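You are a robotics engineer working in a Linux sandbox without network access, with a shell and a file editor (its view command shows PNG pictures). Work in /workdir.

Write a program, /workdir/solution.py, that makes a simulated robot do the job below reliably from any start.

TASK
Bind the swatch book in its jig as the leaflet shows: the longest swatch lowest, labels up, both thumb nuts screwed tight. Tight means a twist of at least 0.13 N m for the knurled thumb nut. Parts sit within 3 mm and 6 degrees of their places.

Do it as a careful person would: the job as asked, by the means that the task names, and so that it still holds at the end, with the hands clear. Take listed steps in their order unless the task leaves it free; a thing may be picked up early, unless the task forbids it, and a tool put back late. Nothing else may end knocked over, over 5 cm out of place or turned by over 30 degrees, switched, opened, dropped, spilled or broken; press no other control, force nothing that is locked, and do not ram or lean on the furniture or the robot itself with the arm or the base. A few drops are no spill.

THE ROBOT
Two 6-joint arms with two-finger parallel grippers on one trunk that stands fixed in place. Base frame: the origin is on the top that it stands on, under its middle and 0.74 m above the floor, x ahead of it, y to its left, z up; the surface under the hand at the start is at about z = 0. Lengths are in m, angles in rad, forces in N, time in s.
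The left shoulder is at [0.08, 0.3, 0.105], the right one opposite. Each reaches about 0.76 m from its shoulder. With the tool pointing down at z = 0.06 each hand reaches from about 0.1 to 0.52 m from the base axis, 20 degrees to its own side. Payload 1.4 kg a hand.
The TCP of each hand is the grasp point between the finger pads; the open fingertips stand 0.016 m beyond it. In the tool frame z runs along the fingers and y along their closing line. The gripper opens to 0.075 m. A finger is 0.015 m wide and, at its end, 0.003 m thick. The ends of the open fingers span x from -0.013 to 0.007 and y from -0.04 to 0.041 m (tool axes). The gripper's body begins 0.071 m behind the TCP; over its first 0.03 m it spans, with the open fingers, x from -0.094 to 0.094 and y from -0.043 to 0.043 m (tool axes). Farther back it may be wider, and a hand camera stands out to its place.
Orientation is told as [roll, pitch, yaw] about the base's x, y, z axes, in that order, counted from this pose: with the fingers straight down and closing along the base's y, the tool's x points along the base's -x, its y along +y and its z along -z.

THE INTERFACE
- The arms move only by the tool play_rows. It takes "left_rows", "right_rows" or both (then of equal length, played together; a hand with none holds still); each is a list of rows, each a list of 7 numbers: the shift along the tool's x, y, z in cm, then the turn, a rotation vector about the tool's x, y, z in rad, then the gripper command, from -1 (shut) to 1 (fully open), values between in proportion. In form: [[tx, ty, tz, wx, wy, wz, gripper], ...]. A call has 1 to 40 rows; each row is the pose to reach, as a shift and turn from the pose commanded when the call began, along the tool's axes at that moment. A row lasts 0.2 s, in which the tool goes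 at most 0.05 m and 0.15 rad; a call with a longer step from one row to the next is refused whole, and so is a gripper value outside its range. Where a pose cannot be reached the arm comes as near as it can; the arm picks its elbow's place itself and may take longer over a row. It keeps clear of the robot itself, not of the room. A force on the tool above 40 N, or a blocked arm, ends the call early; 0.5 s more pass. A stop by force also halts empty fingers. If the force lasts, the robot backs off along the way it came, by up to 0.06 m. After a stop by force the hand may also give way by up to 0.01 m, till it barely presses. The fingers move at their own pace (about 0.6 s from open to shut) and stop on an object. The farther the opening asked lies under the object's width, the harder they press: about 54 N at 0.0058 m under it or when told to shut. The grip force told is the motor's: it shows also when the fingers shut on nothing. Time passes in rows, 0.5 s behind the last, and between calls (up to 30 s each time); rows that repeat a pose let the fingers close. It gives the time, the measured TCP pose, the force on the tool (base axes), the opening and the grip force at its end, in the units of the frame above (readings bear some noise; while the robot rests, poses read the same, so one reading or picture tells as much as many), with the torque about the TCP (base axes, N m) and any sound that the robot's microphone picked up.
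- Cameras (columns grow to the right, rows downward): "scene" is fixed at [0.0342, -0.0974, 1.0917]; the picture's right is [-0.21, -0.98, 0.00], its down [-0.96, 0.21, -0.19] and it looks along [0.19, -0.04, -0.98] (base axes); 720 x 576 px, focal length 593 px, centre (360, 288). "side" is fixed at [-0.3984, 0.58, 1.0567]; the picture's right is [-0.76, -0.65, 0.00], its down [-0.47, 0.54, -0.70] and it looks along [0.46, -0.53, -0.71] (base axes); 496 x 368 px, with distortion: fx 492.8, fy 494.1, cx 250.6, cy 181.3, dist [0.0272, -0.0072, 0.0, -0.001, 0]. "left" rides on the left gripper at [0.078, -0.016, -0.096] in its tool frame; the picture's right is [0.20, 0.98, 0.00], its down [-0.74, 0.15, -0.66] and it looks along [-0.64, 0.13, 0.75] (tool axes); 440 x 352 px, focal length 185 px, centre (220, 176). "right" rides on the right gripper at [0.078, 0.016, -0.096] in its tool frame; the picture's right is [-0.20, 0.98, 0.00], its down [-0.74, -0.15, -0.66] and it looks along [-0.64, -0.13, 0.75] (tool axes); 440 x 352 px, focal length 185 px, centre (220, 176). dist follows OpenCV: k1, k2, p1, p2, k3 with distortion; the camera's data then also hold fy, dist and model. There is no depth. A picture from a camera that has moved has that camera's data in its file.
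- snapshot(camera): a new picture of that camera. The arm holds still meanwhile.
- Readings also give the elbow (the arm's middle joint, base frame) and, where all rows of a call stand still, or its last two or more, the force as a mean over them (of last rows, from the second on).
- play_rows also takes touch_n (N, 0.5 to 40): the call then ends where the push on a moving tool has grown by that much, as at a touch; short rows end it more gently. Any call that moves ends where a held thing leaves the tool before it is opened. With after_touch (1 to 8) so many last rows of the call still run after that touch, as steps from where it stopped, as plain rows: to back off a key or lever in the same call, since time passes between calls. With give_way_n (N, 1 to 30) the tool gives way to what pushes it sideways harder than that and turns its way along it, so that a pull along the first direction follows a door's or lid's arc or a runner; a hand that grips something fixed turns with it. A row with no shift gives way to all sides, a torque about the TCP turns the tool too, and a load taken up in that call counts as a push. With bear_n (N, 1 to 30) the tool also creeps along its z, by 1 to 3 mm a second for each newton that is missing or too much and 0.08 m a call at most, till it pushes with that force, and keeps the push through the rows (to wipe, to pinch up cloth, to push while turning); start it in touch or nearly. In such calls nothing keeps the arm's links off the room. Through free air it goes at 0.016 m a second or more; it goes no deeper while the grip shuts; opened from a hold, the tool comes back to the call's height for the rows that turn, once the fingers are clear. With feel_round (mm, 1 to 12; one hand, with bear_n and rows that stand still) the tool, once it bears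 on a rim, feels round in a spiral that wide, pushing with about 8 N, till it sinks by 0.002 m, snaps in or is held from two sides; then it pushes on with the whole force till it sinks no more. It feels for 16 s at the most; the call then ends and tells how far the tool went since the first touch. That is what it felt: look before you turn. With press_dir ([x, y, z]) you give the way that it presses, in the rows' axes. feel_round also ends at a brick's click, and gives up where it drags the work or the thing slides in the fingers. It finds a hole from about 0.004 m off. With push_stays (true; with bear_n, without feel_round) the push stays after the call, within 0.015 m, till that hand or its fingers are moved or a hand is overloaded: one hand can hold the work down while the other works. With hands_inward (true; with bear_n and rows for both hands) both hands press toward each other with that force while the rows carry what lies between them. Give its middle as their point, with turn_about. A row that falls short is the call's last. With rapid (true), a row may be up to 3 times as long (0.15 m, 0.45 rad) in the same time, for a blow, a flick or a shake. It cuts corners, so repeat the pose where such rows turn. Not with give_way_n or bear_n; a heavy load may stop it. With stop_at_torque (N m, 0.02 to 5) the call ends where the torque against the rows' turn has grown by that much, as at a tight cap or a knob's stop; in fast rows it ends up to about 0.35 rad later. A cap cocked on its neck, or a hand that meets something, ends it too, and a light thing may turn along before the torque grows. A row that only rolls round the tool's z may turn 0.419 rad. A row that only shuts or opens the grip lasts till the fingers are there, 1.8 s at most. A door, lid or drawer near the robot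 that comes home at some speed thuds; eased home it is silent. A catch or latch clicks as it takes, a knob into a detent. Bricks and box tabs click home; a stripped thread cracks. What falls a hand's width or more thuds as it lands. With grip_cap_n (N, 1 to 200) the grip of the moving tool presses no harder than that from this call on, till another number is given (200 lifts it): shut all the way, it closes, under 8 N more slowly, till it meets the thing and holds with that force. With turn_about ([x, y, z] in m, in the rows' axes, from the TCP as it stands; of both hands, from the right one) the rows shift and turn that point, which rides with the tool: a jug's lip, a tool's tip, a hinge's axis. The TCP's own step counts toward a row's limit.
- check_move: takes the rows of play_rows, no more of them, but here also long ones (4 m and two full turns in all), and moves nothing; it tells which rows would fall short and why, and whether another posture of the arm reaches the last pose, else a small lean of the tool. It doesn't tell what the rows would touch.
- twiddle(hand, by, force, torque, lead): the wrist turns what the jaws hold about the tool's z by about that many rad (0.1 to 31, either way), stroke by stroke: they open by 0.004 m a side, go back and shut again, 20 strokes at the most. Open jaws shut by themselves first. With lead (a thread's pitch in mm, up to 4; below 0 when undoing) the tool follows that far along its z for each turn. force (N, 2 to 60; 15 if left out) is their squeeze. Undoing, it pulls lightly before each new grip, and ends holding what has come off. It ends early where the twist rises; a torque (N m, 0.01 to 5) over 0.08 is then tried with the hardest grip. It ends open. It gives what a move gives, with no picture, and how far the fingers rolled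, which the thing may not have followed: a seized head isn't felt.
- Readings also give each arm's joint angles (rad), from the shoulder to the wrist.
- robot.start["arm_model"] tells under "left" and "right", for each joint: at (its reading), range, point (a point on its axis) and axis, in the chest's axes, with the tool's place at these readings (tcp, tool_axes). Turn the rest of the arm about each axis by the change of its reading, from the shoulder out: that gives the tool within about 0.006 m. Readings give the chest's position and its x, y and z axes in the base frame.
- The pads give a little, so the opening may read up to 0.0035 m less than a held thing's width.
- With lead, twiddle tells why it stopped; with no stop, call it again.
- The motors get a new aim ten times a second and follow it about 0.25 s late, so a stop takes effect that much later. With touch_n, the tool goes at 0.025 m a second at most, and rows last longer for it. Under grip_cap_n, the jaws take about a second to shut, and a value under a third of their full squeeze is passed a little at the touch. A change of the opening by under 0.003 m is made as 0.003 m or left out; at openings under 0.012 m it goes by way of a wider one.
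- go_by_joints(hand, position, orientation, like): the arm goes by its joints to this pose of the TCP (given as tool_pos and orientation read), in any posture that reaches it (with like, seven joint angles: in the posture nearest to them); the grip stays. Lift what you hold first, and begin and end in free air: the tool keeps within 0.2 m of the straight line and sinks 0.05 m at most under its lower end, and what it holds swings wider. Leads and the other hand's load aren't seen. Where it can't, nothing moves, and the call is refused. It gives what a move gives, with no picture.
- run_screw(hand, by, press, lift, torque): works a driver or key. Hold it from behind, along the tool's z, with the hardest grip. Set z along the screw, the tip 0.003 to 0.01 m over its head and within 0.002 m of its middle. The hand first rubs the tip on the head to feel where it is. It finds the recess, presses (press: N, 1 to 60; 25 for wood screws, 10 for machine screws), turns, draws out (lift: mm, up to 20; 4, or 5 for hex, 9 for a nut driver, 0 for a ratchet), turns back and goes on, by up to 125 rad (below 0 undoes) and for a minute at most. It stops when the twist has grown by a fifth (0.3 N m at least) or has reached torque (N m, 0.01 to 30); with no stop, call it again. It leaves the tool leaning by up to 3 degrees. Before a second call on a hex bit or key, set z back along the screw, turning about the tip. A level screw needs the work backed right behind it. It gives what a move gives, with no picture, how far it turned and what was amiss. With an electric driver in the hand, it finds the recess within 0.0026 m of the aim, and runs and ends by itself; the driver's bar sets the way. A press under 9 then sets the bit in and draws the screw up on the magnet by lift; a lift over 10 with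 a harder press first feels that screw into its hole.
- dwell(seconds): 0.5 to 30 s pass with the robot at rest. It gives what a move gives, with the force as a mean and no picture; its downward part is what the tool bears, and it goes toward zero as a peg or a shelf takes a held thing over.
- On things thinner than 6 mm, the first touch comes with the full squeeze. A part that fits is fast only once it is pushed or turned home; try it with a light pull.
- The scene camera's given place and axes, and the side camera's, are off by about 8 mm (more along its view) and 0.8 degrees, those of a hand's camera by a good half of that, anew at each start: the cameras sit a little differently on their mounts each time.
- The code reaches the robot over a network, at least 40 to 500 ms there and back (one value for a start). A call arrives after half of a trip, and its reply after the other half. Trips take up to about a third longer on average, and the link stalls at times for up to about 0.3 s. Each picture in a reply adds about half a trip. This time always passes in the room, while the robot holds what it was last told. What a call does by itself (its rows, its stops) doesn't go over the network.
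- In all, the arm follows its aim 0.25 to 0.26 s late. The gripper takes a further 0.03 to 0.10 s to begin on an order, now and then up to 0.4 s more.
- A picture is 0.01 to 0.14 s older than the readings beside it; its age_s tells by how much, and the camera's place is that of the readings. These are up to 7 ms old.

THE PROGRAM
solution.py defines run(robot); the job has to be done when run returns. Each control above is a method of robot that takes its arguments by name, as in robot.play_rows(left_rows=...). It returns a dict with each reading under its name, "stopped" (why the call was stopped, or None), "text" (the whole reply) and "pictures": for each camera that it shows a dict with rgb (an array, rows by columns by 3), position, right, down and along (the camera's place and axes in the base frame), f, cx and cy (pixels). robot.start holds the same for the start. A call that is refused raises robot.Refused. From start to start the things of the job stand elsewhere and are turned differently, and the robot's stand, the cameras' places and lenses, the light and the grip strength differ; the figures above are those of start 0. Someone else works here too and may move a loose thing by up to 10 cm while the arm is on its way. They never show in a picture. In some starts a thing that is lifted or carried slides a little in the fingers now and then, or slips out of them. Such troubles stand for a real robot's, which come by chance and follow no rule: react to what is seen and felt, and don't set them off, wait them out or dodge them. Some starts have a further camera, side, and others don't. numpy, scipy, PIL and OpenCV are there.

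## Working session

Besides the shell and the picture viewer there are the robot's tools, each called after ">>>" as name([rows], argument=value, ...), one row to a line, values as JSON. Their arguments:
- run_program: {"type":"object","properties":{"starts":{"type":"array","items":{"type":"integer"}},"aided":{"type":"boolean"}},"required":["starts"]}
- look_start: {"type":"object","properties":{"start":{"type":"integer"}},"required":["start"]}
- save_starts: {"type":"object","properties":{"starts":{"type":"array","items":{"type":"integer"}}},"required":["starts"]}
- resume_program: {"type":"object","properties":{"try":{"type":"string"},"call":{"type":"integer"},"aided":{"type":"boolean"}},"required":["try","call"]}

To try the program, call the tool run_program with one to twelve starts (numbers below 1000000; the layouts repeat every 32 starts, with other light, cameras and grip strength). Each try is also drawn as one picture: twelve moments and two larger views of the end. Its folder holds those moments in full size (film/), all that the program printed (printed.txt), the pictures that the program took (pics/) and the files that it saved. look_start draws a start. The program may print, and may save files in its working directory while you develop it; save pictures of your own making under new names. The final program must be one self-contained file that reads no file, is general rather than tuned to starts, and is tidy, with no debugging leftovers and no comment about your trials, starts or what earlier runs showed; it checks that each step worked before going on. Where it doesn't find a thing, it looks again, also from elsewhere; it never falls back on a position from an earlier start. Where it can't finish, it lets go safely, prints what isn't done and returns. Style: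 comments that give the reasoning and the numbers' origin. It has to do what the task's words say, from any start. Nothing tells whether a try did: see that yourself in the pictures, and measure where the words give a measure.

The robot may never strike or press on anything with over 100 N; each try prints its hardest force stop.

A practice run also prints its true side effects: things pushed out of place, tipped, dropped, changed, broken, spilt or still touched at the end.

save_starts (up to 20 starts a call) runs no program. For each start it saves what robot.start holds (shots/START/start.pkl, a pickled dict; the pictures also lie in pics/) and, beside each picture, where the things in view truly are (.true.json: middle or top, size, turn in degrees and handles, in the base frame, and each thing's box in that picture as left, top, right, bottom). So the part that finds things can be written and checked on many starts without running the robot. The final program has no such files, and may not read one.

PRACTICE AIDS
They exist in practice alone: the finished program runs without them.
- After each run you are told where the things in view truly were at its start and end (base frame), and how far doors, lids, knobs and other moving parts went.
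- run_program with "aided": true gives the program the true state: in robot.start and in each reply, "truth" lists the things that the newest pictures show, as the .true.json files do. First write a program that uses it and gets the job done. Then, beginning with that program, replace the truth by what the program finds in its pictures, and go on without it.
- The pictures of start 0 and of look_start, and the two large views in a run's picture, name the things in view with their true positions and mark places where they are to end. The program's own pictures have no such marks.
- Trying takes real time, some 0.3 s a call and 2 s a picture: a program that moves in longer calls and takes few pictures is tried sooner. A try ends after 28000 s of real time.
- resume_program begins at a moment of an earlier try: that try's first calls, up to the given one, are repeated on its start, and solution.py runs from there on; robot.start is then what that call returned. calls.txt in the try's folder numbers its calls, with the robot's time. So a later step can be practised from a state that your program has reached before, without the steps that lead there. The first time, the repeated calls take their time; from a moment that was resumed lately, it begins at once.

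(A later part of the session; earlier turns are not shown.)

```bash
cd /workdir && cat src/eyes.py
```

```text
# ---------------------------------------------------------------------------------------------- what is where
def find_near(view, part, T, S, slack, least=0.45):
    """Fits a part that is believed at T (camera frame, covariance S) but may be off by slack along its own axes."""
    own = np.kron(np.eye(2), T[:3, :3])
    wide = 1.5 * S + own @ np.diag(slack ** 2) @ own.T
    rng = np.random.default_rng(0)
    draws = rng.multivariate_normal(np.zeros(6), wide, 1500) * np.linspace(0, 1.4, 1500)[:, None] ** 0.5
    poses = np.tile(T, (len(draws), 1, 1))
    poses[:, :3, :3] = Rotation.from_rotvec(draws[:, 3:]).as_matrix() @ T[:3, :3]
    poses[:, :3, 3] += draws[:, :3]
    spread = np.minimum(np.sqrt(np.diag(own.T @ wide @ own)), sigmas(5, 4, 0.07, 0.07))
    scores, poses = climb(view, part, poses[np.argsort(-score(view, part, poses, 5.0))[:6]], spread)
    fits = [Fit(view, part, start, T, wide) for start in (T, poses[0])]
    fit = max(fits, key=lambda fit: fit.agree)
    if fit.agree:
        fit.score = score(view, part, fit.T[None], 2.5)[0]
        note('  find', part.name, 'score', scores[0], fit.score, 'agree', fits[0].agree, fits[1].agree, 'off', own.T @ difference(fit.T, T) * [1, 1, 1, 100, 100, 100])  # dev
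    # Shadows and like colours can take an edge away; the part is still there if its colours and marks fit well.
    return fit if fit.agree > 0.3 and fit.score > (least if fit.agree > 0.5 else 0.6) else None


def find_nut(view, nut, T, S):
    """A nut may stand on a face or lie on its side, turned any way. Gives the nut as it lies and its fit, or None."""
    def trial(shape, yaw):
        fit = find_near(view, shape, T @ flat(0, 0, 0, yaw), S, sigmas(7, 1, 0, 0.2) * shape.freedom + 0.001)
        # Only a clearly better fit overrules what was believed.
        return fit.agree + 0.15 * (shape is nut) if fit else 0, shape, fit

    trials = [trial(nut, 0)]
    if trials[0][0] < 0.95:
        trials += [trial(nut.upright, 0)] + [trial(NutOnSide(nut.upright), k * pi / 6) for k in range(6)]
    agree, shape, fit = max(trials, key=lambda entry: entry[0])
    return shape, (fit if agree > 0.7 else None)


def ink(view, part, T, points, aside, share):
    """How much these points of a card's face stand out from the face beside them; None if they are not in sight."""
    uv = view.pixel(apply(T, [at_height(points, part.thick), at_height(points + aside, part.thick)]))
    shown = view.shows(uv).all(0)
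    if shown.mean() < 0.7:
        return None
    return np.quantile(np.linalg.norm(np.subtract(*lookup(view.tints, uv)), axis=1)[shown], 1 - share)


def shows_bore(view, face):
    """Whether the face of a nut, at this pose in the camera's frame, is darker in its middle than all round."""
    middle, ring = (lookup(view.tints, view.pixel(apply(face, at_height(circle_rim(0, 0, r, 12), 0))))[:, 0] for r in (0.8, 5.5))
    note('  bore', np.percentile(ring, 20) - middle.mean())  # dev
    return np.percentile(ring, 20) - middle.mean() > 0.15


def posture(view, part, T):
    """Reads from its print or bore which way up a part lies. Gives it as it lies, and whether its ends are swapped."""
    if isinstance(part, NutOnSide):
        x, y, z = inv(T)[:3, 3]
        face = T @ pose(rot_y(pi / 2), (np.sign(x) * part.x1, 0, part.half))
        return part, abs(x) > 0.4 * hypot(y, z) and shows_bore(view, face) != (x > 0)
    if part in NUTS:
        return part.face_down() if not part.tip and shows_bore(view, T @ flat(0, 0, part.thick)) else part, False
    # Print stands out by 0.23 or more, the cloth's weave by 0.14 at most. Black on white blurs away from 165 mm on.
    if part.print and not part.tip and (not part.pale or T[2, 3] < 165):
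        contrast = ink(view, part, T, *part.print)
        note('  ink', contrast)  # dev
        if contrast is not None and contrast < 0.18:
            return part.face_down(), False
    if part is HEADER:
        ends = [ink(view, part, T @ flat(0, 0, 0, yaw), *part.print_ends) for yaw in (0, pi)]
        note('  ends', ends[0], ends[1])  # dev
        return part, None not in ends and ends[1] > ends[0] + 0.1
    return part, False


def count_near(T, places):
    """How many of the places lie within 25 mm of T."""
    return sum(np.linalg.norm(T[:2, 3] - at) < 25 for at in places)


class World:
    """Where the parts are: lying about, in a hand or in the book."""

    def __init__(self, belief):
        self.belief = belief
        self.lying, self.bound, self.misses, self.lost, self.rest = [], [], [], set(), None
        # Parts that may lie on others, the uppermost last. The white swatch has no slot on the rests.
        self.strays = [SWATCHES[-1]]

    def level(self, count=None):
        """Height of the book's top, or of its first parts, over the board's underside."""
        return sum(part.thick for part in self.bound[:count] if part not in NUTS)

    def post(self, nut):
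        """The post that the nut is on, or the next free one."""
        nuts = [part for part in self.bound if part in NUTS]
        return HOLES[nuts.index(nut) if nut in nuts else len(nuts)]

    def hide_nuts(self, view, book):
        for nut in NUTS:
            if nut in self.bound:
                view.hide(book @ flat(*self.post(nut), self.level()), nut.corners(POST_TOP - self.level() + nut.thick), 1)

    def hide_brass(self, view, book):
        """Leaves out what could be taken for a loose nut: the posts, their nuts and the book's orange and yellow steps."""
        self.hide_nuts(view, book)
        for x, y in HOLES if self.bound else ():
            view.hide(book @ flat(x, y, POST_TOP), [[0, 0, 0], [0, 0, self.level() - POST_TOP]], 2)
        if SWATCHES[5] in self.bound:
            steps = np.minimum(SWATCHES[4].corners(2 * SWATCHES[4].thick), [SWATCHES[6].x0, np.inf, np.inf])
            view.hide(book @ flat(0, 0, self.level(5)), steps, 1)

    def miss(self, part):
        self.misses.append((part, self.belief[part.name][:2, 3]))
        self.lose(part)

    def lose(self, part):
        if part in self.lying:
            self.lying.remove(part)
        self.lost.add(part)
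        self.strays = [other for other in self.strays if other != part] + [part.upright]

    def where(self, name):
        """The book's and the leaflet's poses are kept in the jig's frame, so that they follow when that is corrected."""
        return self.belief[JIG.name] @ self.belief[name] if name in ('book', LEAFLET.name) else self.belief[name]

    def in_scene(self, name):
        return inv(self.belief['scene']) @ self.where(name)

    def refine(self, view, part):
        T, S = self.belief.spread(lambda: self.in_scene(part.name), ['scene', part.name])
        fit = Fit(view, part, T, T, S, (2, 1.5, 1.5))
        if fit.agree > 0.4:
            self.belief.learn(lambda: self.in_scene(part.name), ['scene', part.name], fit)

    def find_jig(self, view):
        # The task puts the scene camera's errors at 8 mm, more along its view, and 0.8 degrees.
        self.belief.restart('scene', view.T, sigmas(10, 14, 0.016, 0.016))
        found = search(view, view.T, JIG, 0)
        if not found or found[0][0] < 0.55:
            return False
        T = found[0][1]
        T = flat(*T[:2, 3], 0, (yaw_of(T) + pi / 2) % pi - pi / 2)
        self.belief.restart(JIG.name, T, sigmas(40, 0.2, 0.001, 0.3))
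        self.refine(view, JIG)
        self.belief.restart('book', BOOK_IN_JIG, np.zeros(6))
        # The leaflet stands behind the jig, and its pose is kept in the jig's frame.
        jig = self.in_scene(JIG.name)
        starts = np.array([jig @ flat(x, y, 0, yaw) @ LEAFLET.SLANT
                           for x, y in grid(range(140, 260, 10), range(-120, 121, 10)) for yaw in np.arange(-3, 4) * 0.03])
        sheet = starts[score(view, LEAFLET, starts, 8.0).argmax()]
        axes = np.kron(np.eye(2), jig[:3, :3])
        fit = Fit(view, LEAFLET, sheet, sheet, axes @ np.diag(sigmas(10, 0.1, 0.001, 0.05) ** 2) @ axes.T, (6, 5, 4, 3))
        self.belief.restart(LEAFLET.name, inv(jig) @ (fit.T if fit.agree else sheet), np.zeros(6))
        note('jig', found[0][0], self.belief[JIG.name][:3, 3], yaw_of(T), 'leaflet', self.belief[LEAFLET.name][:3, 3])  # dev
        return True

    def find_in_scene(self, view, part, on_others, least_shown, least_score=0.58):
        """Searches the whole table. What is known is left out, unless the part may have fallen on it."""
        shown, camera = view.hidden.copy(), self.belief['scene']
        # Bright metal looks like many things, so the strip is first sought on the rest that it shares with the header.
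        beside_header = part is STRIP and not on_others
        if beside_header and self.rest is None:
            return
        view.hide(self.in_scene(LEAFLET.name), LEAFLET.corners())
        if part in NUTS:
            self.hide_brass(view, self.in_scene('book'))
        for other in self.lying:
            if not on_others or np.linalg.norm(np.subtract(other.colours[0], part.colours[0])) < 0.35:
                view.hide(self.in_scene(other.name), other.corners(POST_TOP if other is BOARD else None), 1)
        on_book_too = bool(self.bound) and on_others and (part not in NUTS or STRIP in self.bound)
        if self.bound and not on_book_too:
            view.hide(self.in_scene('book'), BOARD.corners(POST_TOP), 1)
        # Each guess has a height, and how unsure that and the tilt are.
        if part in self.strays:
            guesses = [(0 if part in NUTS else 8, 8, 0.12)]
        else:
            guesses = [(0 if part in NUTS or part is BOARD else REST_TOP, 0.3, 0.003)]
        if on_book_too:
            guesses.append((JIG_TOP + (self.level() + POST_TOP) / 2, 20, 0.2))
        found = []
        for guess, around in zip(guesses, (self.rest if beside_header else None, self.where('book')[:3, 3])):
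            for fits, T in search(view, camera, part, guess[0], around, 110):
                on_book = on_book_too and BOARD.covers(self.where('book'), apply(T, at_height(part.face, 0)), 0).mean() > 0.3
                if on_book == (guess is not guesses[0]):
                    # A place where the hand has looked in vain counts for less, one near the last known for more.
                    fits -= 0.2 * (1 - 0.5 ** count_near(T, [at for missed, at in self.misses if missed == part]))
                    if part.name in self.belief.mean:
                        fits += 0.08 * np.exp(-np.sum((T - self.belief[part.name])[:2, 3] ** 2) / 150 ** 2)
                    found.append((fits, T, guess))
        fits, T, (z, height, tilt) = max(found, key=lambda entry: entry[0], default=(0, np.eye(4), guesses[0]))
        view.hidden = shown
        in_sight = view.shows(view.pixel(apply(inv(camera) @ T, at_height(part.rim, 0)))).mean()
        note('scene', part.name, fits, T[:3, 3], yaw_of(T), 'in sight', in_sight)  # dev
        if fits > least_score and in_sight >= least_shown:
            if part.name not in self.belief.mean:
                # Should the part get lost, what merely looks like it now must not be taken for it then.
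                places = []
                for other, U, _ in found:
                    if other > 0.55 and not count_near(U, places) and not part.covers(T, apply(U, at_height(part.face, 0)), 0).any():
                        places.append(U[:2, 3])
                self.misses += [(part, at) for at in places]
                self.rest = T[:2, 3] if part is HEADER else self.rest
            yaw = yaw_of(T)
            if not part.two_ended:
                # From so far, the header and the strip are taken to lie the way round that they last did.
                was = yaw_of(self.belief.mean.get(part.name, self.belief[JIG.name]))
                yaw = was + (yaw - was + pi / 2) % pi - pi / 2
            self.belief.restart(part.name, flat(*T[:2, 3], z, yaw), sigmas(40, height, tilt, 0.3) * part.freedom)
            self.refine(view, part)
            # The hand does not see the far end of a long swatch, but a white label on a colour shows even from here.
            readable = part in self.lost and part in SWATCHES
            self.lying.append(posture(view, part, self.in_scene(part.name))[0] if readable else part)

    def as_it_lies(self, part):
        return self.lying[self.lying.index(part)]

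    def overlap(self, a, b, room):
        A, B = self.belief[a.name], self.belief[b.name]
        return b.covers(B, apply(A, at_height(a.rim, 0)), room).any() or a.covers(A, apply(B, at_height(b.rim, 0)), room).any()

    def lies_on(self, part):
        """A stray part that has to go before this one can be lifted or, for the jig, before it can be used."""
        later = self.strays[self.strays.index(part) + 1:] if part in self.strays else self.strays
        return next((other for other in later[::-1] if other in self.lying and self.overlap(other, part, 3)), None)

    def in_the_way(self, part, points):
        """What these points of the gripper would meet: the jig with the book in it, or else a lying part."""
        things = [(JIG, self.belief[JIG.name])]
        things += [(other, self.where('book') @ flat(0, 0, self.level(count))) for count, other in enumerate(self.bound)
                   if other not in NUTS]
        for other, T in things + [(other, self.belief[other.name]) for other in self.lying if other != part]:
            heights = apply(inv(T), points)[:, 2]
            met = other.covers(T, points, 2) & (heights < other.thick - 2)
            if other == BOARD:
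                met |= POSTS.covers(T, points, 12) & (heights < POST_TOP + 6)
            if met.any():
                return other if other in self.lying else JIG
        return None

    def from_hand(self, arm, name):
        return (lambda: inv(arm.camera()) @ self.where(name)), arm.names + [name] + [JIG.name] * (name == 'book')

    def hide_strays(self, arm, view, part):
        for other in self.strays:
            if other != part and other in self.lying:
                view.hide(inv(arm.camera()) @ self.belief[other.name], other.corners())

    def see_lying(self, arm, part):
        view = arm.view()
        predict, names = self.from_hand(arm, part.name)
        T, S = self.belief.spread(predict, names)
        if part in NUTS:
            self.hide_brass(view, inv(arm.camera()) @ self.where('book'))
            seen, fit = find_nut(view, part, T, S)
        else:
            seen, fit = part, find_near(view, part, T, S, sigmas(7, 2, 0.02, 0.08))
        if not fit:
            self.miss(part)
            raise Trouble(f'the {part.name} is not where it was')
        seen, swapped = posture(view, seen, fit.T) if part in self.lost else (seen, False)
        if seen is not part or swapped or not self.belief.learn(predict, names, fit):
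            note('  moved', self.belief.surprise)  # dev
            fit.T = fit.T @ flat(0, 0, 0, pi * swapped)
            self.belief.restart(part.name, arm.camera() @ fit.T, sigmas(20, 8, 0.1, 0.3) * seen.freedom)
            self.belief.learn(predict, names, fit)
        if seen is not part or swapped:
            self.lying[self.lying.index(part)] = seen
            note('POSTURE', part.name, type(seen).__name__, seen.tip, swapped, level=0)  # dev
            raise Trouble(f'the {part.name} lies another way than it seemed')

    def see_held(self, arm, view):
        """Measures how the part sits in the fingers, where it may have slid or swung."""
        def predict():
            return inv(self.belief[arm.mount]) @ self.belief['held']

        part, names = arm.held, [arm.mount, 'held']
        self.belief.loosen('held', [0.12, 0.03, 0.08, 0.0005, 0.003, 0.0005])
        slack = np.array([3, 0.3, 2, 0.006, 0.06, 0.006])
        fit = find_near(view, part, *self.belief.spread(predict, names), slack)
        fit = fit or find_near(view, part, *self.belief.spread(predict, names), 4 * slack)
        if fit and fit.agree > 0.5 and not self.belief.learn(predict, names, fit, 16):
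            note('  slid', self.belief.surprise)  # dev
            self.belief.loosen('held', slack)
            self.belief.learn(predict, names, fit, np.inf)
        note('  held', self.belief['held'][:3, 3], rotvec(self.belief['held'][:3, :3] @ DOWN) * 100, self.belief.surprise)  # dev
        for hull in part.hulls():
            view.hide(predict(), hull, 3)
        return fit is not None

    def see_book(self, arm, view):
        """Places the hand against the jig, and the posts in the jig."""
        predict, names = self.from_hand(arm, 'book')
        self.hide_nuts(view, predict())
        shown = view.hidden.copy()
        self.hide_strays(arm, view, JIG)
        if self.bound:
            for hull in BOARD.hulls():
                view.hide(predict(), hull, 2)
            for count, part in enumerate(self.bound[1:len(STACK) + 1], 1):
                view.hide(predict() @ flat(0, 0, self.level(count)), part.corners(), 3)
        jig = self.from_hand(arm, JIG.name)
        # A held part leaves too little of the jig in sight for a search, but its long sides still place the hand.
        fit = find_near(view, JIG, *self.belief.spread(*jig), sigmas(1, 1, 0.005, 0.005), 0 if arm.held else 0.45)
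        seen = bool(fit) and fit.agree > 0.5 and self.belief.learn(*jig, fit)
        if not seen and fit and fit.agree > 0.8:
            # So clear a sight of the jig is right, and it is the arm that stands further off than its model allows.
            self.belief.loosen(arm.jitter, 3 * arm.JITTER)
            seen = self.belief.learn(*jig, fit)
        note('  jig', seen, self.belief.surprise)  # dev
        view.hidden = shown
        if self.bound and not arm.held:
            T, S = self.belief.spread(predict, names)
            shape = Posts(self.level())
            fit = Fit(view, shape, T, T, S + np.diag(sigmas(0.5, 0.3, 0.002, 0.01) ** 2), (3, 2, 1.5))
            if fit.agree > 0.5:
                self.belief.learn(predict, names, fit)
            if fit.agree: note('  posts', fit.agree, self.belief.surprise, difference(self.belief['book'], BOOK_IN_JIG) * [1, 1, 1, 100, 100, 100])  # dev
        return seen

    def see_in_place(self, arm, view, part):
        """Whether the part lies on top of the book, or the board in the jig."""
        T, S = self.belief.spread(*self.from_hand(arm, 'book'))
        T = T @ flat(0, 0, self.level())
        fit = find_near(view, part, T, S, sigmas(1.5, 2, 0.03, 0.03))
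        off = difference(inv(T) @ fit.T, np.eye(4)) if fit else np.full(6, 99.0)
        note('  in place', part.name, 'off', off * [1, 1, 1, 100, 100, 100])  # dev
        # A board that has missed its seat lies 6 mm higher, or tilts by 0.032 rad with one end on a fence. A card can
        # only be on both posts or far off, but a dark one's far end is hard to tell from the dark one under it.
        if part is BOARD:
            return (np.abs(off) < [3.5, 3.5, 2.5, 0.035, 0.023, 0.035]).all()
        return (np.abs(off) < sigmas(5, 9, 0.1, 0.08)).all() and off[2] < (POST_TOP - self.level()) / 2
```

```bash
cd /workdir && sed -n 1,380p src/job.py
```

```text
# ---------------------------------------------------------------------------------------------- the job
CARRY_GRIP = 25
# The fingers slip on the knurl at 0.006 to 0.009 N m for each newton of grip, so the grip limits the twist: the light
# one can't force a thread that has started badly, and the firm one gives at least twice what the task asks.
LIGHT_GRIP, FIRM_GRIP, TIGHT = 12, 50, 0.13
# The thread's pitch, and how far the post's tip enters a nut before the thread takes.
PITCH, LEAD_IN = 1.0, 2.0
PARKED = 2.35
DRAG = 50
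# Holes and jig leave about 1 mm of play all round, so tries on a lattice of 1.5 mm miss no place. The nearest come
# first; lengthwise the camera errs most, and mostly so that the part lands short.
PECKS = sorted(((1.5 * i + 0.75 * (j % 2), 1.3 * j) for i in range(-3, 4) for j in range(-2, 3)),
               key=lambda peck: hypot(peck[0] - 0.5, 1.3 * peck[1] + 0.1))[:14]


Picking = namedtuple('Picking', 'cost arm grasp slant direct obstacle')


def grasps(part):
    """Poses of the tool in the part's frame, each with a cost: upright and between the holes is best."""
    for turn in part.turns:
        for pitch in np.radians((0, -10, 10, -20, 20, -30, 30) + ((-36, 36) if part.tip else (-42,))):
            R = rot_z(turn) @ rot_y(pitch) @ DOWN
            pad, lowest = R @ [0, 0, 12], (FINGER @ R.T)[:, 2].min()
            for rank, x in enumerate(part.grips):
                yield pose(R, (x - pad[0], -pad[1], -part.reach_below - lowest)), 4 * pitch ** 2 + 0.25 * rank


def slants(part, G):
    """The pads set a nut square to them, so the hand may come at it leaning sideways: these turns, each with a cost."""
    yield np.eye(4), 0
    for angle in (-0.2, 0.2) if part in NUTS else ():
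        middle = flat(0, 0, part.thick / 2)
        yield middle @ pose(rot(angle * np.cross(G[:3, 1], [0, 0, 1]))) @ inv(middle), 1.5


def stance(part, G):
    """How to set down a part that lies the wrong way up, so that it topples on to its usual footprint.

    It is None if the grasp G does not allow that, because the hand would meet the table."""
    points = np.vstack([at_height(part.rim, 0), at_height(part.rim, part.thick)])
    for axis in (G[:3, 1], -G[:3, 1]):
        R, way = rot(part.tip * axis), np.cross(axis, [0, 0, 1])
        foot = min(points @ R.T, key=lambda point: point[2])
        T = pose(R, way * ((points @ way).min() - foot @ way) - [0, 0, foot[2]])
        heights = apply(T @ G, gripper_points(opening_for(part)))[:, 2]
        if heights.min() > 1 and heights[-len(BODY):].min() > 12 and (way[0] > 0.9 or not isinstance(part, NutOnSide)):
            return T
    return None


UPRIGHT = next(grasps(NUTS[0]))[0]


def turn_of(tool):
    return yaw_of(tool @ pose(DOWN))


def strain(q):
    """A cost that grows as a joint nears the end of its range, and as the elbow straightens or folds: stretched out
    the arm moves in jerks, and folded its gripper comes near its own foot."""
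    return 4 * max(0.25 - margin(q), 0) + 6 * max(-0.72 - q[2], 0) + 4 * max(q[2] - 0.75, 0)


def opening_for(part):
    return min(2 * part.half + 15, 75)


def holds(arm, part):
    # The pads give by up to 3.5 mm.
    return any(-4 < arm.opening - width < 2 for width in part.widths)


class Job:
    def __init__(self, robot):
        self.robot, self.belief = robot, Belief()
        self.arms = [Arm(robot, self.belief, name) for name in ('left', 'right')]
        self.room, self.world, self.table = Room(self.belief), World(self.belief), None
        self.greys, self.failed, self.sweeps, self.tight = [], [], {}, []
        self.rehearsed, self.origin, self.fallen = (None, None), None, None
        self.turned, self.free_twists, self.hindered = 0.0, [], []

    # ------------------------------------------------------------------------------------------ getting about
    def shape(self, arm, part=None, in_hand=None):
        """Points on the gripper and on what it holds, in the tool's frame."""
        if part is None and arm.held:
            part, in_hand = arm.held, self.belief['held']
        if part is None:
            return gripper_points(arm.opening)
        return np.vstack([gripper_points(opening_for(part)), apply(in_hand, at_height(part.rim[::4], 0))])

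    def reach(self, arm, T):
        q = arm.solve(T)
        if margin(q) < 0.02:
            raise Trouble(f'the {arm.name} arm cannot take up the pose')
        return q

    def travel(self, arm, q):
        """Takes the arm over everything to a place above q; the other arm goes out of the way first."""
        for other in self.arms:
            if other is not arm:
                self.park(other)
        if arm.parked:
            arm.parked = False
            arm.anchor()
            arm.go(arm.tucked(arm.q[0]), 1.5)
            arm.go(self.tucked_near(arm, q), 1.5)
        shape = self.shape(arm)
        # The posts are the tallest thing within reach, till a nut sits on one.
        floor = JIG_TOP + POST_TOP + 6 + NUTS[0].thick * (STRIP in self.world.bound) + min(2.5 * arm.doubt(q), 30)
        start, end = (self.room.lifted(arm, at, shape, floor) for at in (arm.q, q))
        if np.abs(start - arm.q).max() > 0.01:
            arm.go(self.room.lifted(arm, arm.q, shape, self.room.gap(arm, arm.q, shape)[1] + 12), 0.5, True)
            arm.go(start)
        for stop in self.room.route(arm, start, end, shape, floor):
            arm.go(stop, 1.0 if arm.held else 1.4)

    @staticmethod
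    def tucked_near(arm, q):
        # Further inwards than 0.6 rad the tucked wrist would come near the camera's pole.
        return arm.tucked(arm.side * max(arm.side * q[0], -0.6))

    def park(self, arm, bearing=PARKED):
        """Swings the arm aside, out of the scene camera's view and the other arm's way."""
        if arm.parked == bearing:
            return
        if arm.parked or JIG.name not in self.belief.mean:
            arm.anchor()
            arm.go(arm.tucked(arm.q[0]), 1.5)
        else:
            self.travel(arm, self.tucked_near(arm, arm.q))
        arm.parked = True
        arm.go(arm.tucked(arm.side * bearing), 1.5)
        if bearing == PARKED:
            arm.go(arm.polar(arm.side * bearing, 380, 160, -0.2), 1.5)
        arm.parked = bearing

    def survey(self, needed):
        """Finds the parts whose places are unknown. The arms hide some of the table, so they shift for more looks."""
        world = self.world
        for bearing, least_shown in ((PARKED, 0.75), (1.5, 0.6), (0.3, 0.0)):
            for arm in self.arms:
                self.park(arm, bearing)
            view = View(self.robot.snapshot(camera='scene')['pictures']['scene'], self.greys)
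            if JIG.name not in self.belief.mean and not world.find_jig(view):
                continue
            for hull in robot_hulls(self.arms):
                view.hide(inv(self.belief['scene']), hull)
            for part in SEARCH_ORDER:
                if part not in world.lying + world.bound:
                    world.find_in_scene(view, part, part.name in self.belief.mean, least_shown)
            if needed not in world.lying and bearing != PARKED:
                # In the last look even a poor likeness is worth a visit by the hand.
                world.lose(needed)
                world.find_in_scene(view, needed, True, least_shown, 0.58 if least_shown else 0.42)
            if bearing == PARKED or self.table is None:
                self.table = Table(view, self.belief['scene'])
            if needed in world.lying:
                return
        raise Trouble(f'the {needed.name} is nowhere to be seen')

    # ------------------------------------------------------------------------------------------ planning
    def book(self):
        return self.world.where('book')

    def sweep(self, arm, nut):
        """The first and the last turn of the widest clockwise stroke that the hand can make about the nut's post."""
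        if (arm, nut) not in self.sweeps:
            turns = np.arange(64) * -pi / 32
            qs = [arm.solve(self.book() @ flat(*self.world.post(nut), POST_TOP - 3, turn) @ UPRIGHT, 1) for turn in turns]
            free = [self.room.allows(arm, q, gripper_points(40), 0.07) for q in qs]
            runs = [(next(n for n in range(64) if not free[(k + n) % 64]), turns[k]) for k in range(64)]
            count, first = max(runs)
            self.sweeps[arm, nut] = first, first - max(count - 1, 0) * pi / 32
        return self.sweeps[arm, nut]

    def span(self, arm, nut):
        first, last = self.sweep(arm, nut)
        return first - last

    def binding(self, arm, part, G):
        """The cost of binding the part from the grasp G, and its pose over the book; None if it can't be done.

        For a part that lies the wrong way up it is the cost of tipping it over."""
        if part.tip:
            T = stance(part, G)
            return None if T is None else (1 + 2 * (T @ G)[2, 2], T)
        if part in NUTS:
            if G[2, 2] > -cos(0.08) or self.span(arm, part) < 0.7:
                return None
            place = flat(*self.world.post(part), POST_TOP, self.sweep(arm, part)[0] - turn_of(G))
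            return 0.4 * (4.2 - self.span(arm, part)), place
        # The domed pin begins to guide the board a little above the fences.
        place = flat(0, 0, FENCE + 1.2 if part is BOARD else POST_TOP)
        qs = [arm.solve(self.book() @ T @ G, 1) for T in (place, flat(0, 0, self.world.level()))]
        if all(self.room.allows(arm, q, self.shape(arm, part, inv(G))) for q in qs):
            return max(map(strain, qs)), place
        return None

    def pickings(self, part):
        """The ways to pick the part up, best first. A direct one needs no second grasp on the way to the book."""
        options, lies, fingers = [], self.belief[part.name], gripper_points(opening_for(part))
        for arm in self.arms:
            spare = 0.06 + 0.4 * min(arm.unsure(), 0.15)
            for G, lean in grasps(part):
                for slant, cost in slants(part, G):
                    q = arm.solve(lies @ slant @ G, 1)
                    if not self.room.allows(arm, q, fingers, spare) or not self.room.allows(arm, arm.sunk(q, -35), fingers, 0.02):
                        continue
                    points = apply(lies @ slant @ G, fingers)
                    obstacle = self.world.in_the_way(part, points)
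                    binding = self.binding(arm, part, G)
                    cost += lean + strain(q) + (lean + binding[0] if binding else 3 + 3 * bool(part.tip))
                    cost += 20 * bool(obstacle) + 5 * (obstacle is JIG) + 0.1 * bool(arm.parked)
                    # Beside a part on the table the fingertips may land on a rest.
                    low = points[points[:, 2] < REST_TOP - 3]
                    cost += 3 * self.table.at(self.table.coloured, low).mean() if len(low) else 0
                    for other, r, before in self.failed:
                        cost += 1.5 * (other is arm) * np.exp(-(np.abs(q - r).max() / 0.3) ** 2)
                        cost += 1.5 * np.exp(-(min(np.linalg.norm(points[0] - tip) for tip in before) / 10) ** 2)
                    options.append(Picking(cost, arm, G, slant, bool(binding), obstacle))
        return sorted(options, key=lambda option: option.cost)

    def free_spot(self, arm, part, G, standing):
        """A bare place on the table to set the part down in this stance, from which one of the arms can take it on."""
        after = part if standing[2, 2] == 1 else part.upright
        ends = [(2 * cost + binding[0], other, H) for other in self.arms for H, cost in grasps(after)
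                if (binding := self.binding(other, after, H))]
        ends = sorted(ends, key=lambda end: end[0])[:24]
        hand = apply(standing @ G, gripper_points(opening_for(part)))
        outline = at_height(np.vstack([part.rim[::2, :2], part.face, hand[-len(BODY):][hand[-len(BODY):, 2] < 25, :2]]), 0)
        middles, options = grid(np.arange(120, 520, 20), np.arange(-560, 561, 20)), []
        known = [(other, self.belief[other.name]) for other in self.world.lying + [JIG] if other != part]
        for yaw in np.arange(24) * pi / 12:
            points = (outline @ rot_z(yaw).T)[None] + at_height(middles, 0)[:, None]
            room = self.table.at(self.table.distance, points).min(1)
            for other, T in known:
                room[other.covers(T, points.reshape(-1, 3), 14).reshape(len(middles), -1).any(1)] = 0
            for middle, free in zip(middles[room > 12], room[room > 12]):
                T = flat(*middle, 0, yaw)
                q = arm.solve(T @ standing @ G, 0)
                if margin(q) > 0.08:
                    cost = strain(q) + (24 if part.tip else 8) / free + np.linalg.norm(middle - self.book()[:2, 3]) / 600
                    onward = [(end + strain(r), other, r) for end, other, H in ends if margin(r := other.solve(T @ H, 0)) > 0.08]
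                    options += [(cost + end, T, q, other, r) for end, other, r in onward]
        for _, T, q, other, r in sorted(options, key=lambda option: option[0])[:3000]:
            if (self.room.allows(arm, q, self.shape(arm, part, inv(G))) and self.room.allows(other, r, gripper_points(75), 0.13)
                    and not self.world.in_the_way(part, apply(T, hand))):
                return T
        return None

    # ------------------------------------------------------------------------------------------ fine moves
    def approach(self, arm, goal, frame, guides, gaps, look, tolerance):
        """Brings a frame that rides with the tool to gaps[-1] above its goal, so that the shoulder alone lands it there.

        The big joints stick and then jump by millimetres. So the wrist takes out the last error, and the landing
        is left to one joint while friction holds the other five."""
        def miss(q):
            lean = np.where(SHOULDER, 1, arm.lean)
            for _ in range(3):
                off = apply(inv(goal()) @ arm.tool(q, lean) @ frame(), guides) - guides
                q = arm.sunk(q, off[:, 2].mean())
            return off[:, :2].ravel()

        def step_to(gap):
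            arm.go(arm.sunk(self.reach(arm, goal() @ inv(frame())), -gap), 0.6)

        for gap in gaps:
            step_to(gap)
            look()
        for _ in range(3):
            moved_by = np.abs(miss(arm.q)).max()
            for _ in range(10):
                error, height = miss(arm.q), self.height(arm, goal(), frame())
                note('  trim', error, 'h', height)  # dev
                if height < gaps[-1] - 4.5:
                    self.sink(arm, goal(), frame(), -gaps[-1])
                    continue
                if np.abs(error).max() < tolerance:
                    break
                slope = np.array([miss(arm.q + 0.01 * way) - error for way in np.eye(6)[3:]]).T / 0.01
                step = np.linalg.solve(slope.T @ slope + 20 * np.eye(3), -slope.T @ error)
                if np.abs(step[:2]).max() > 0.025 or height > 2 * gaps[-1]:
                    step_to(gaps[-1])
                    continue
                wanted = np.abs(step) * np.abs(slope).max(0) > 0.45 * tolerance
                step += arm.backlash()[3:] * (np.sign(step) - arm.lean[3:])
                arm.nudge(np.r_[0, 0, 0, wanted * np.clip(step, -0.016, 0.016)])
            if moved_by < max(tolerance, 1.2):
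                break
            look()
        if np.abs(miss(arm.q)).max() > 4:
            raise Trouble(f'the {arm.name} arm does not come to rest where it should')

    @staticmethod
    def height(arm, goal, frame):
        return (inv(goal) @ arm.tool() @ frame)[2, 3]

    def sink(self, arm, goal, frame, depth):
        """Lowers the frame by the shoulder to depth under its goal; tells how far it fell short. The arm gives
        about 0.6 N a millimetre, so meeting something on the way is gentle."""
        drop = self.height(arm, goal, frame) + depth
        arm.go(arm.sunk(arm.q, drop), 0.3, drop > 0)
        return self.height(arm, goal, frame) + depth

    def straight(self, arm, T, pace):
        """Moves the tool along a straight line."""
        now = arm.tool()
        arm.go(self.reach(arm, T), pace, True, self.reach(arm, moved(now, difference(T, now) / 2)))

    # ------------------------------------------------------------------------------------------ handling
    def pick(self, part, way):
        arm, G, fingers = way.arm, way.slant @ way.grasp, gripper_points(opening_for(part))
        pad = flat(*(G @ [0, 0, 12, 1])[:2], 0)
        frame = inv(G) @ pad

        def goal():
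            return self.belief[part.name] @ pad

        def look():
            self.world.see_lying(arm, part)

        # Till this way of picking has worked, it counts as one that failed.
        T = self.belief[part.name] @ G
        self.failed.append((arm, self.reach(arm, T), apply(T, [tip[0] for tip in Fingers(opening_for(part)).both(FINGER)])))
        self.travel(arm, self.failed[-1][1])
        arm.open(opening_for(part))
        look()
        if self.world.in_the_way(part, apply(self.belief[part.name] @ G, fingers)):
            self.give_up(part, f'there is no room for the fingers beside the {part.name}')
        guides = np.zeros((1, 3)) if part in NUTS else at_height(HOLES, 0)
        self.approach(arm, goal, lambda: frame, guides, (part.thick + 28, part.thick + 8), look, 1.2)
        short = self.sink(arm, goal(), frame, 0)
        if short > 1:
            short = self.sink(arm, goal(), frame, short) - short
        note('  down, short', short)  # dev
        # A finger that has landed on a rest's low plate slides off it as the fingers close.
        if short > (4 if part in NUTS else 7):
            self.give_up(part, f'the fingers meet something beside the {part.name}')
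        arm.shut(CARRY_GRIP)
        note('  shut', arm.opening, arm.reply[arm.name + '_grasp_force'])  # dev
        if not holds(arm, part):
            arm.open(opening_for(part))
            self.give_up(part, f'the fingers missed the {part.name}')
        # The fingers centre the part and turn it square to them, but they leave its tilt as it is.
        held, square = inv(arm.tool()) @ self.belief[part.name] @ way.slant, way.grasp[:3, :3]
        turn = rotvec(held[:3, :3] @ square)
        held = pose(rot(turn - held[:3, 2] * (held[:3, 2] @ turn)) @ square.T, held[:3, 3] * [1, 0, 1])
        self.belief.restart('held', held, np.array([0.8, 0.4, 0.8, 0.008, 0.02, 0.01 * part.freedom[5]]))
        arm.held, self.origin = part, self.belief[part.name]
        self.world.lying.remove(part)
        self.hindered.clear()
        self.look_at_held(arm)

    def give_up(self, part, why):
        self.hindered.append(part)
        raise Trouble(why)

    def drag(self, part):
        """Draws a part that the fingers can't get round towards the bare table, with their tips on its face."""
        self.survey(part)
        lies = self.belief[part.name]
        rim, normals = apply(lies, at_height(part.rim, 0)), at_height(part.rim[:, 2:], 0) @ lies[:3, :3].T
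        bare = np.mean([self.table.at(self.table.distance, rim + out * normals) > 0 for out in (15, 25, 35)], axis=0)
        # Where all sides are alike, it goes towards the robot.
        way = (bare @ normals / len(rim) - 0.05 * lies[:3, 3] / np.linalg.norm(lies[:3, 3])) * [1, 1, 0]
        way *= DRAG / np.linalg.norm(way)
        spot = flat((part.x0 + part.x1) / 2, 0, part.thick)
        spot[:2, 3] += (way @ lies[:3, :2]) / DRAG * max(part.half - 14, 0)
        fingers, options = gripper_points(4), []
        for arm in self.arms:
            for G, cost in grasps(NUTS[0]):
                G = raised(G, NUTS[0].reach_below)
                T = flat(*(lies @ spot)[:3, 3]) @ G
                qs = [arm.solve(moved(T, np.r_[shift, 0, 0, 0]), 1) for shift in ([0, 0, 25], [0, 0, -8], way - [0, 0, 8])]
                if all(self.room.allows(arm, q, fingers) for q in qs) and not self.world.in_the_way(part, apply(T, fingers)):
                    options.append((cost + max(map(strain, qs)), arm, G))
        if not options:
```

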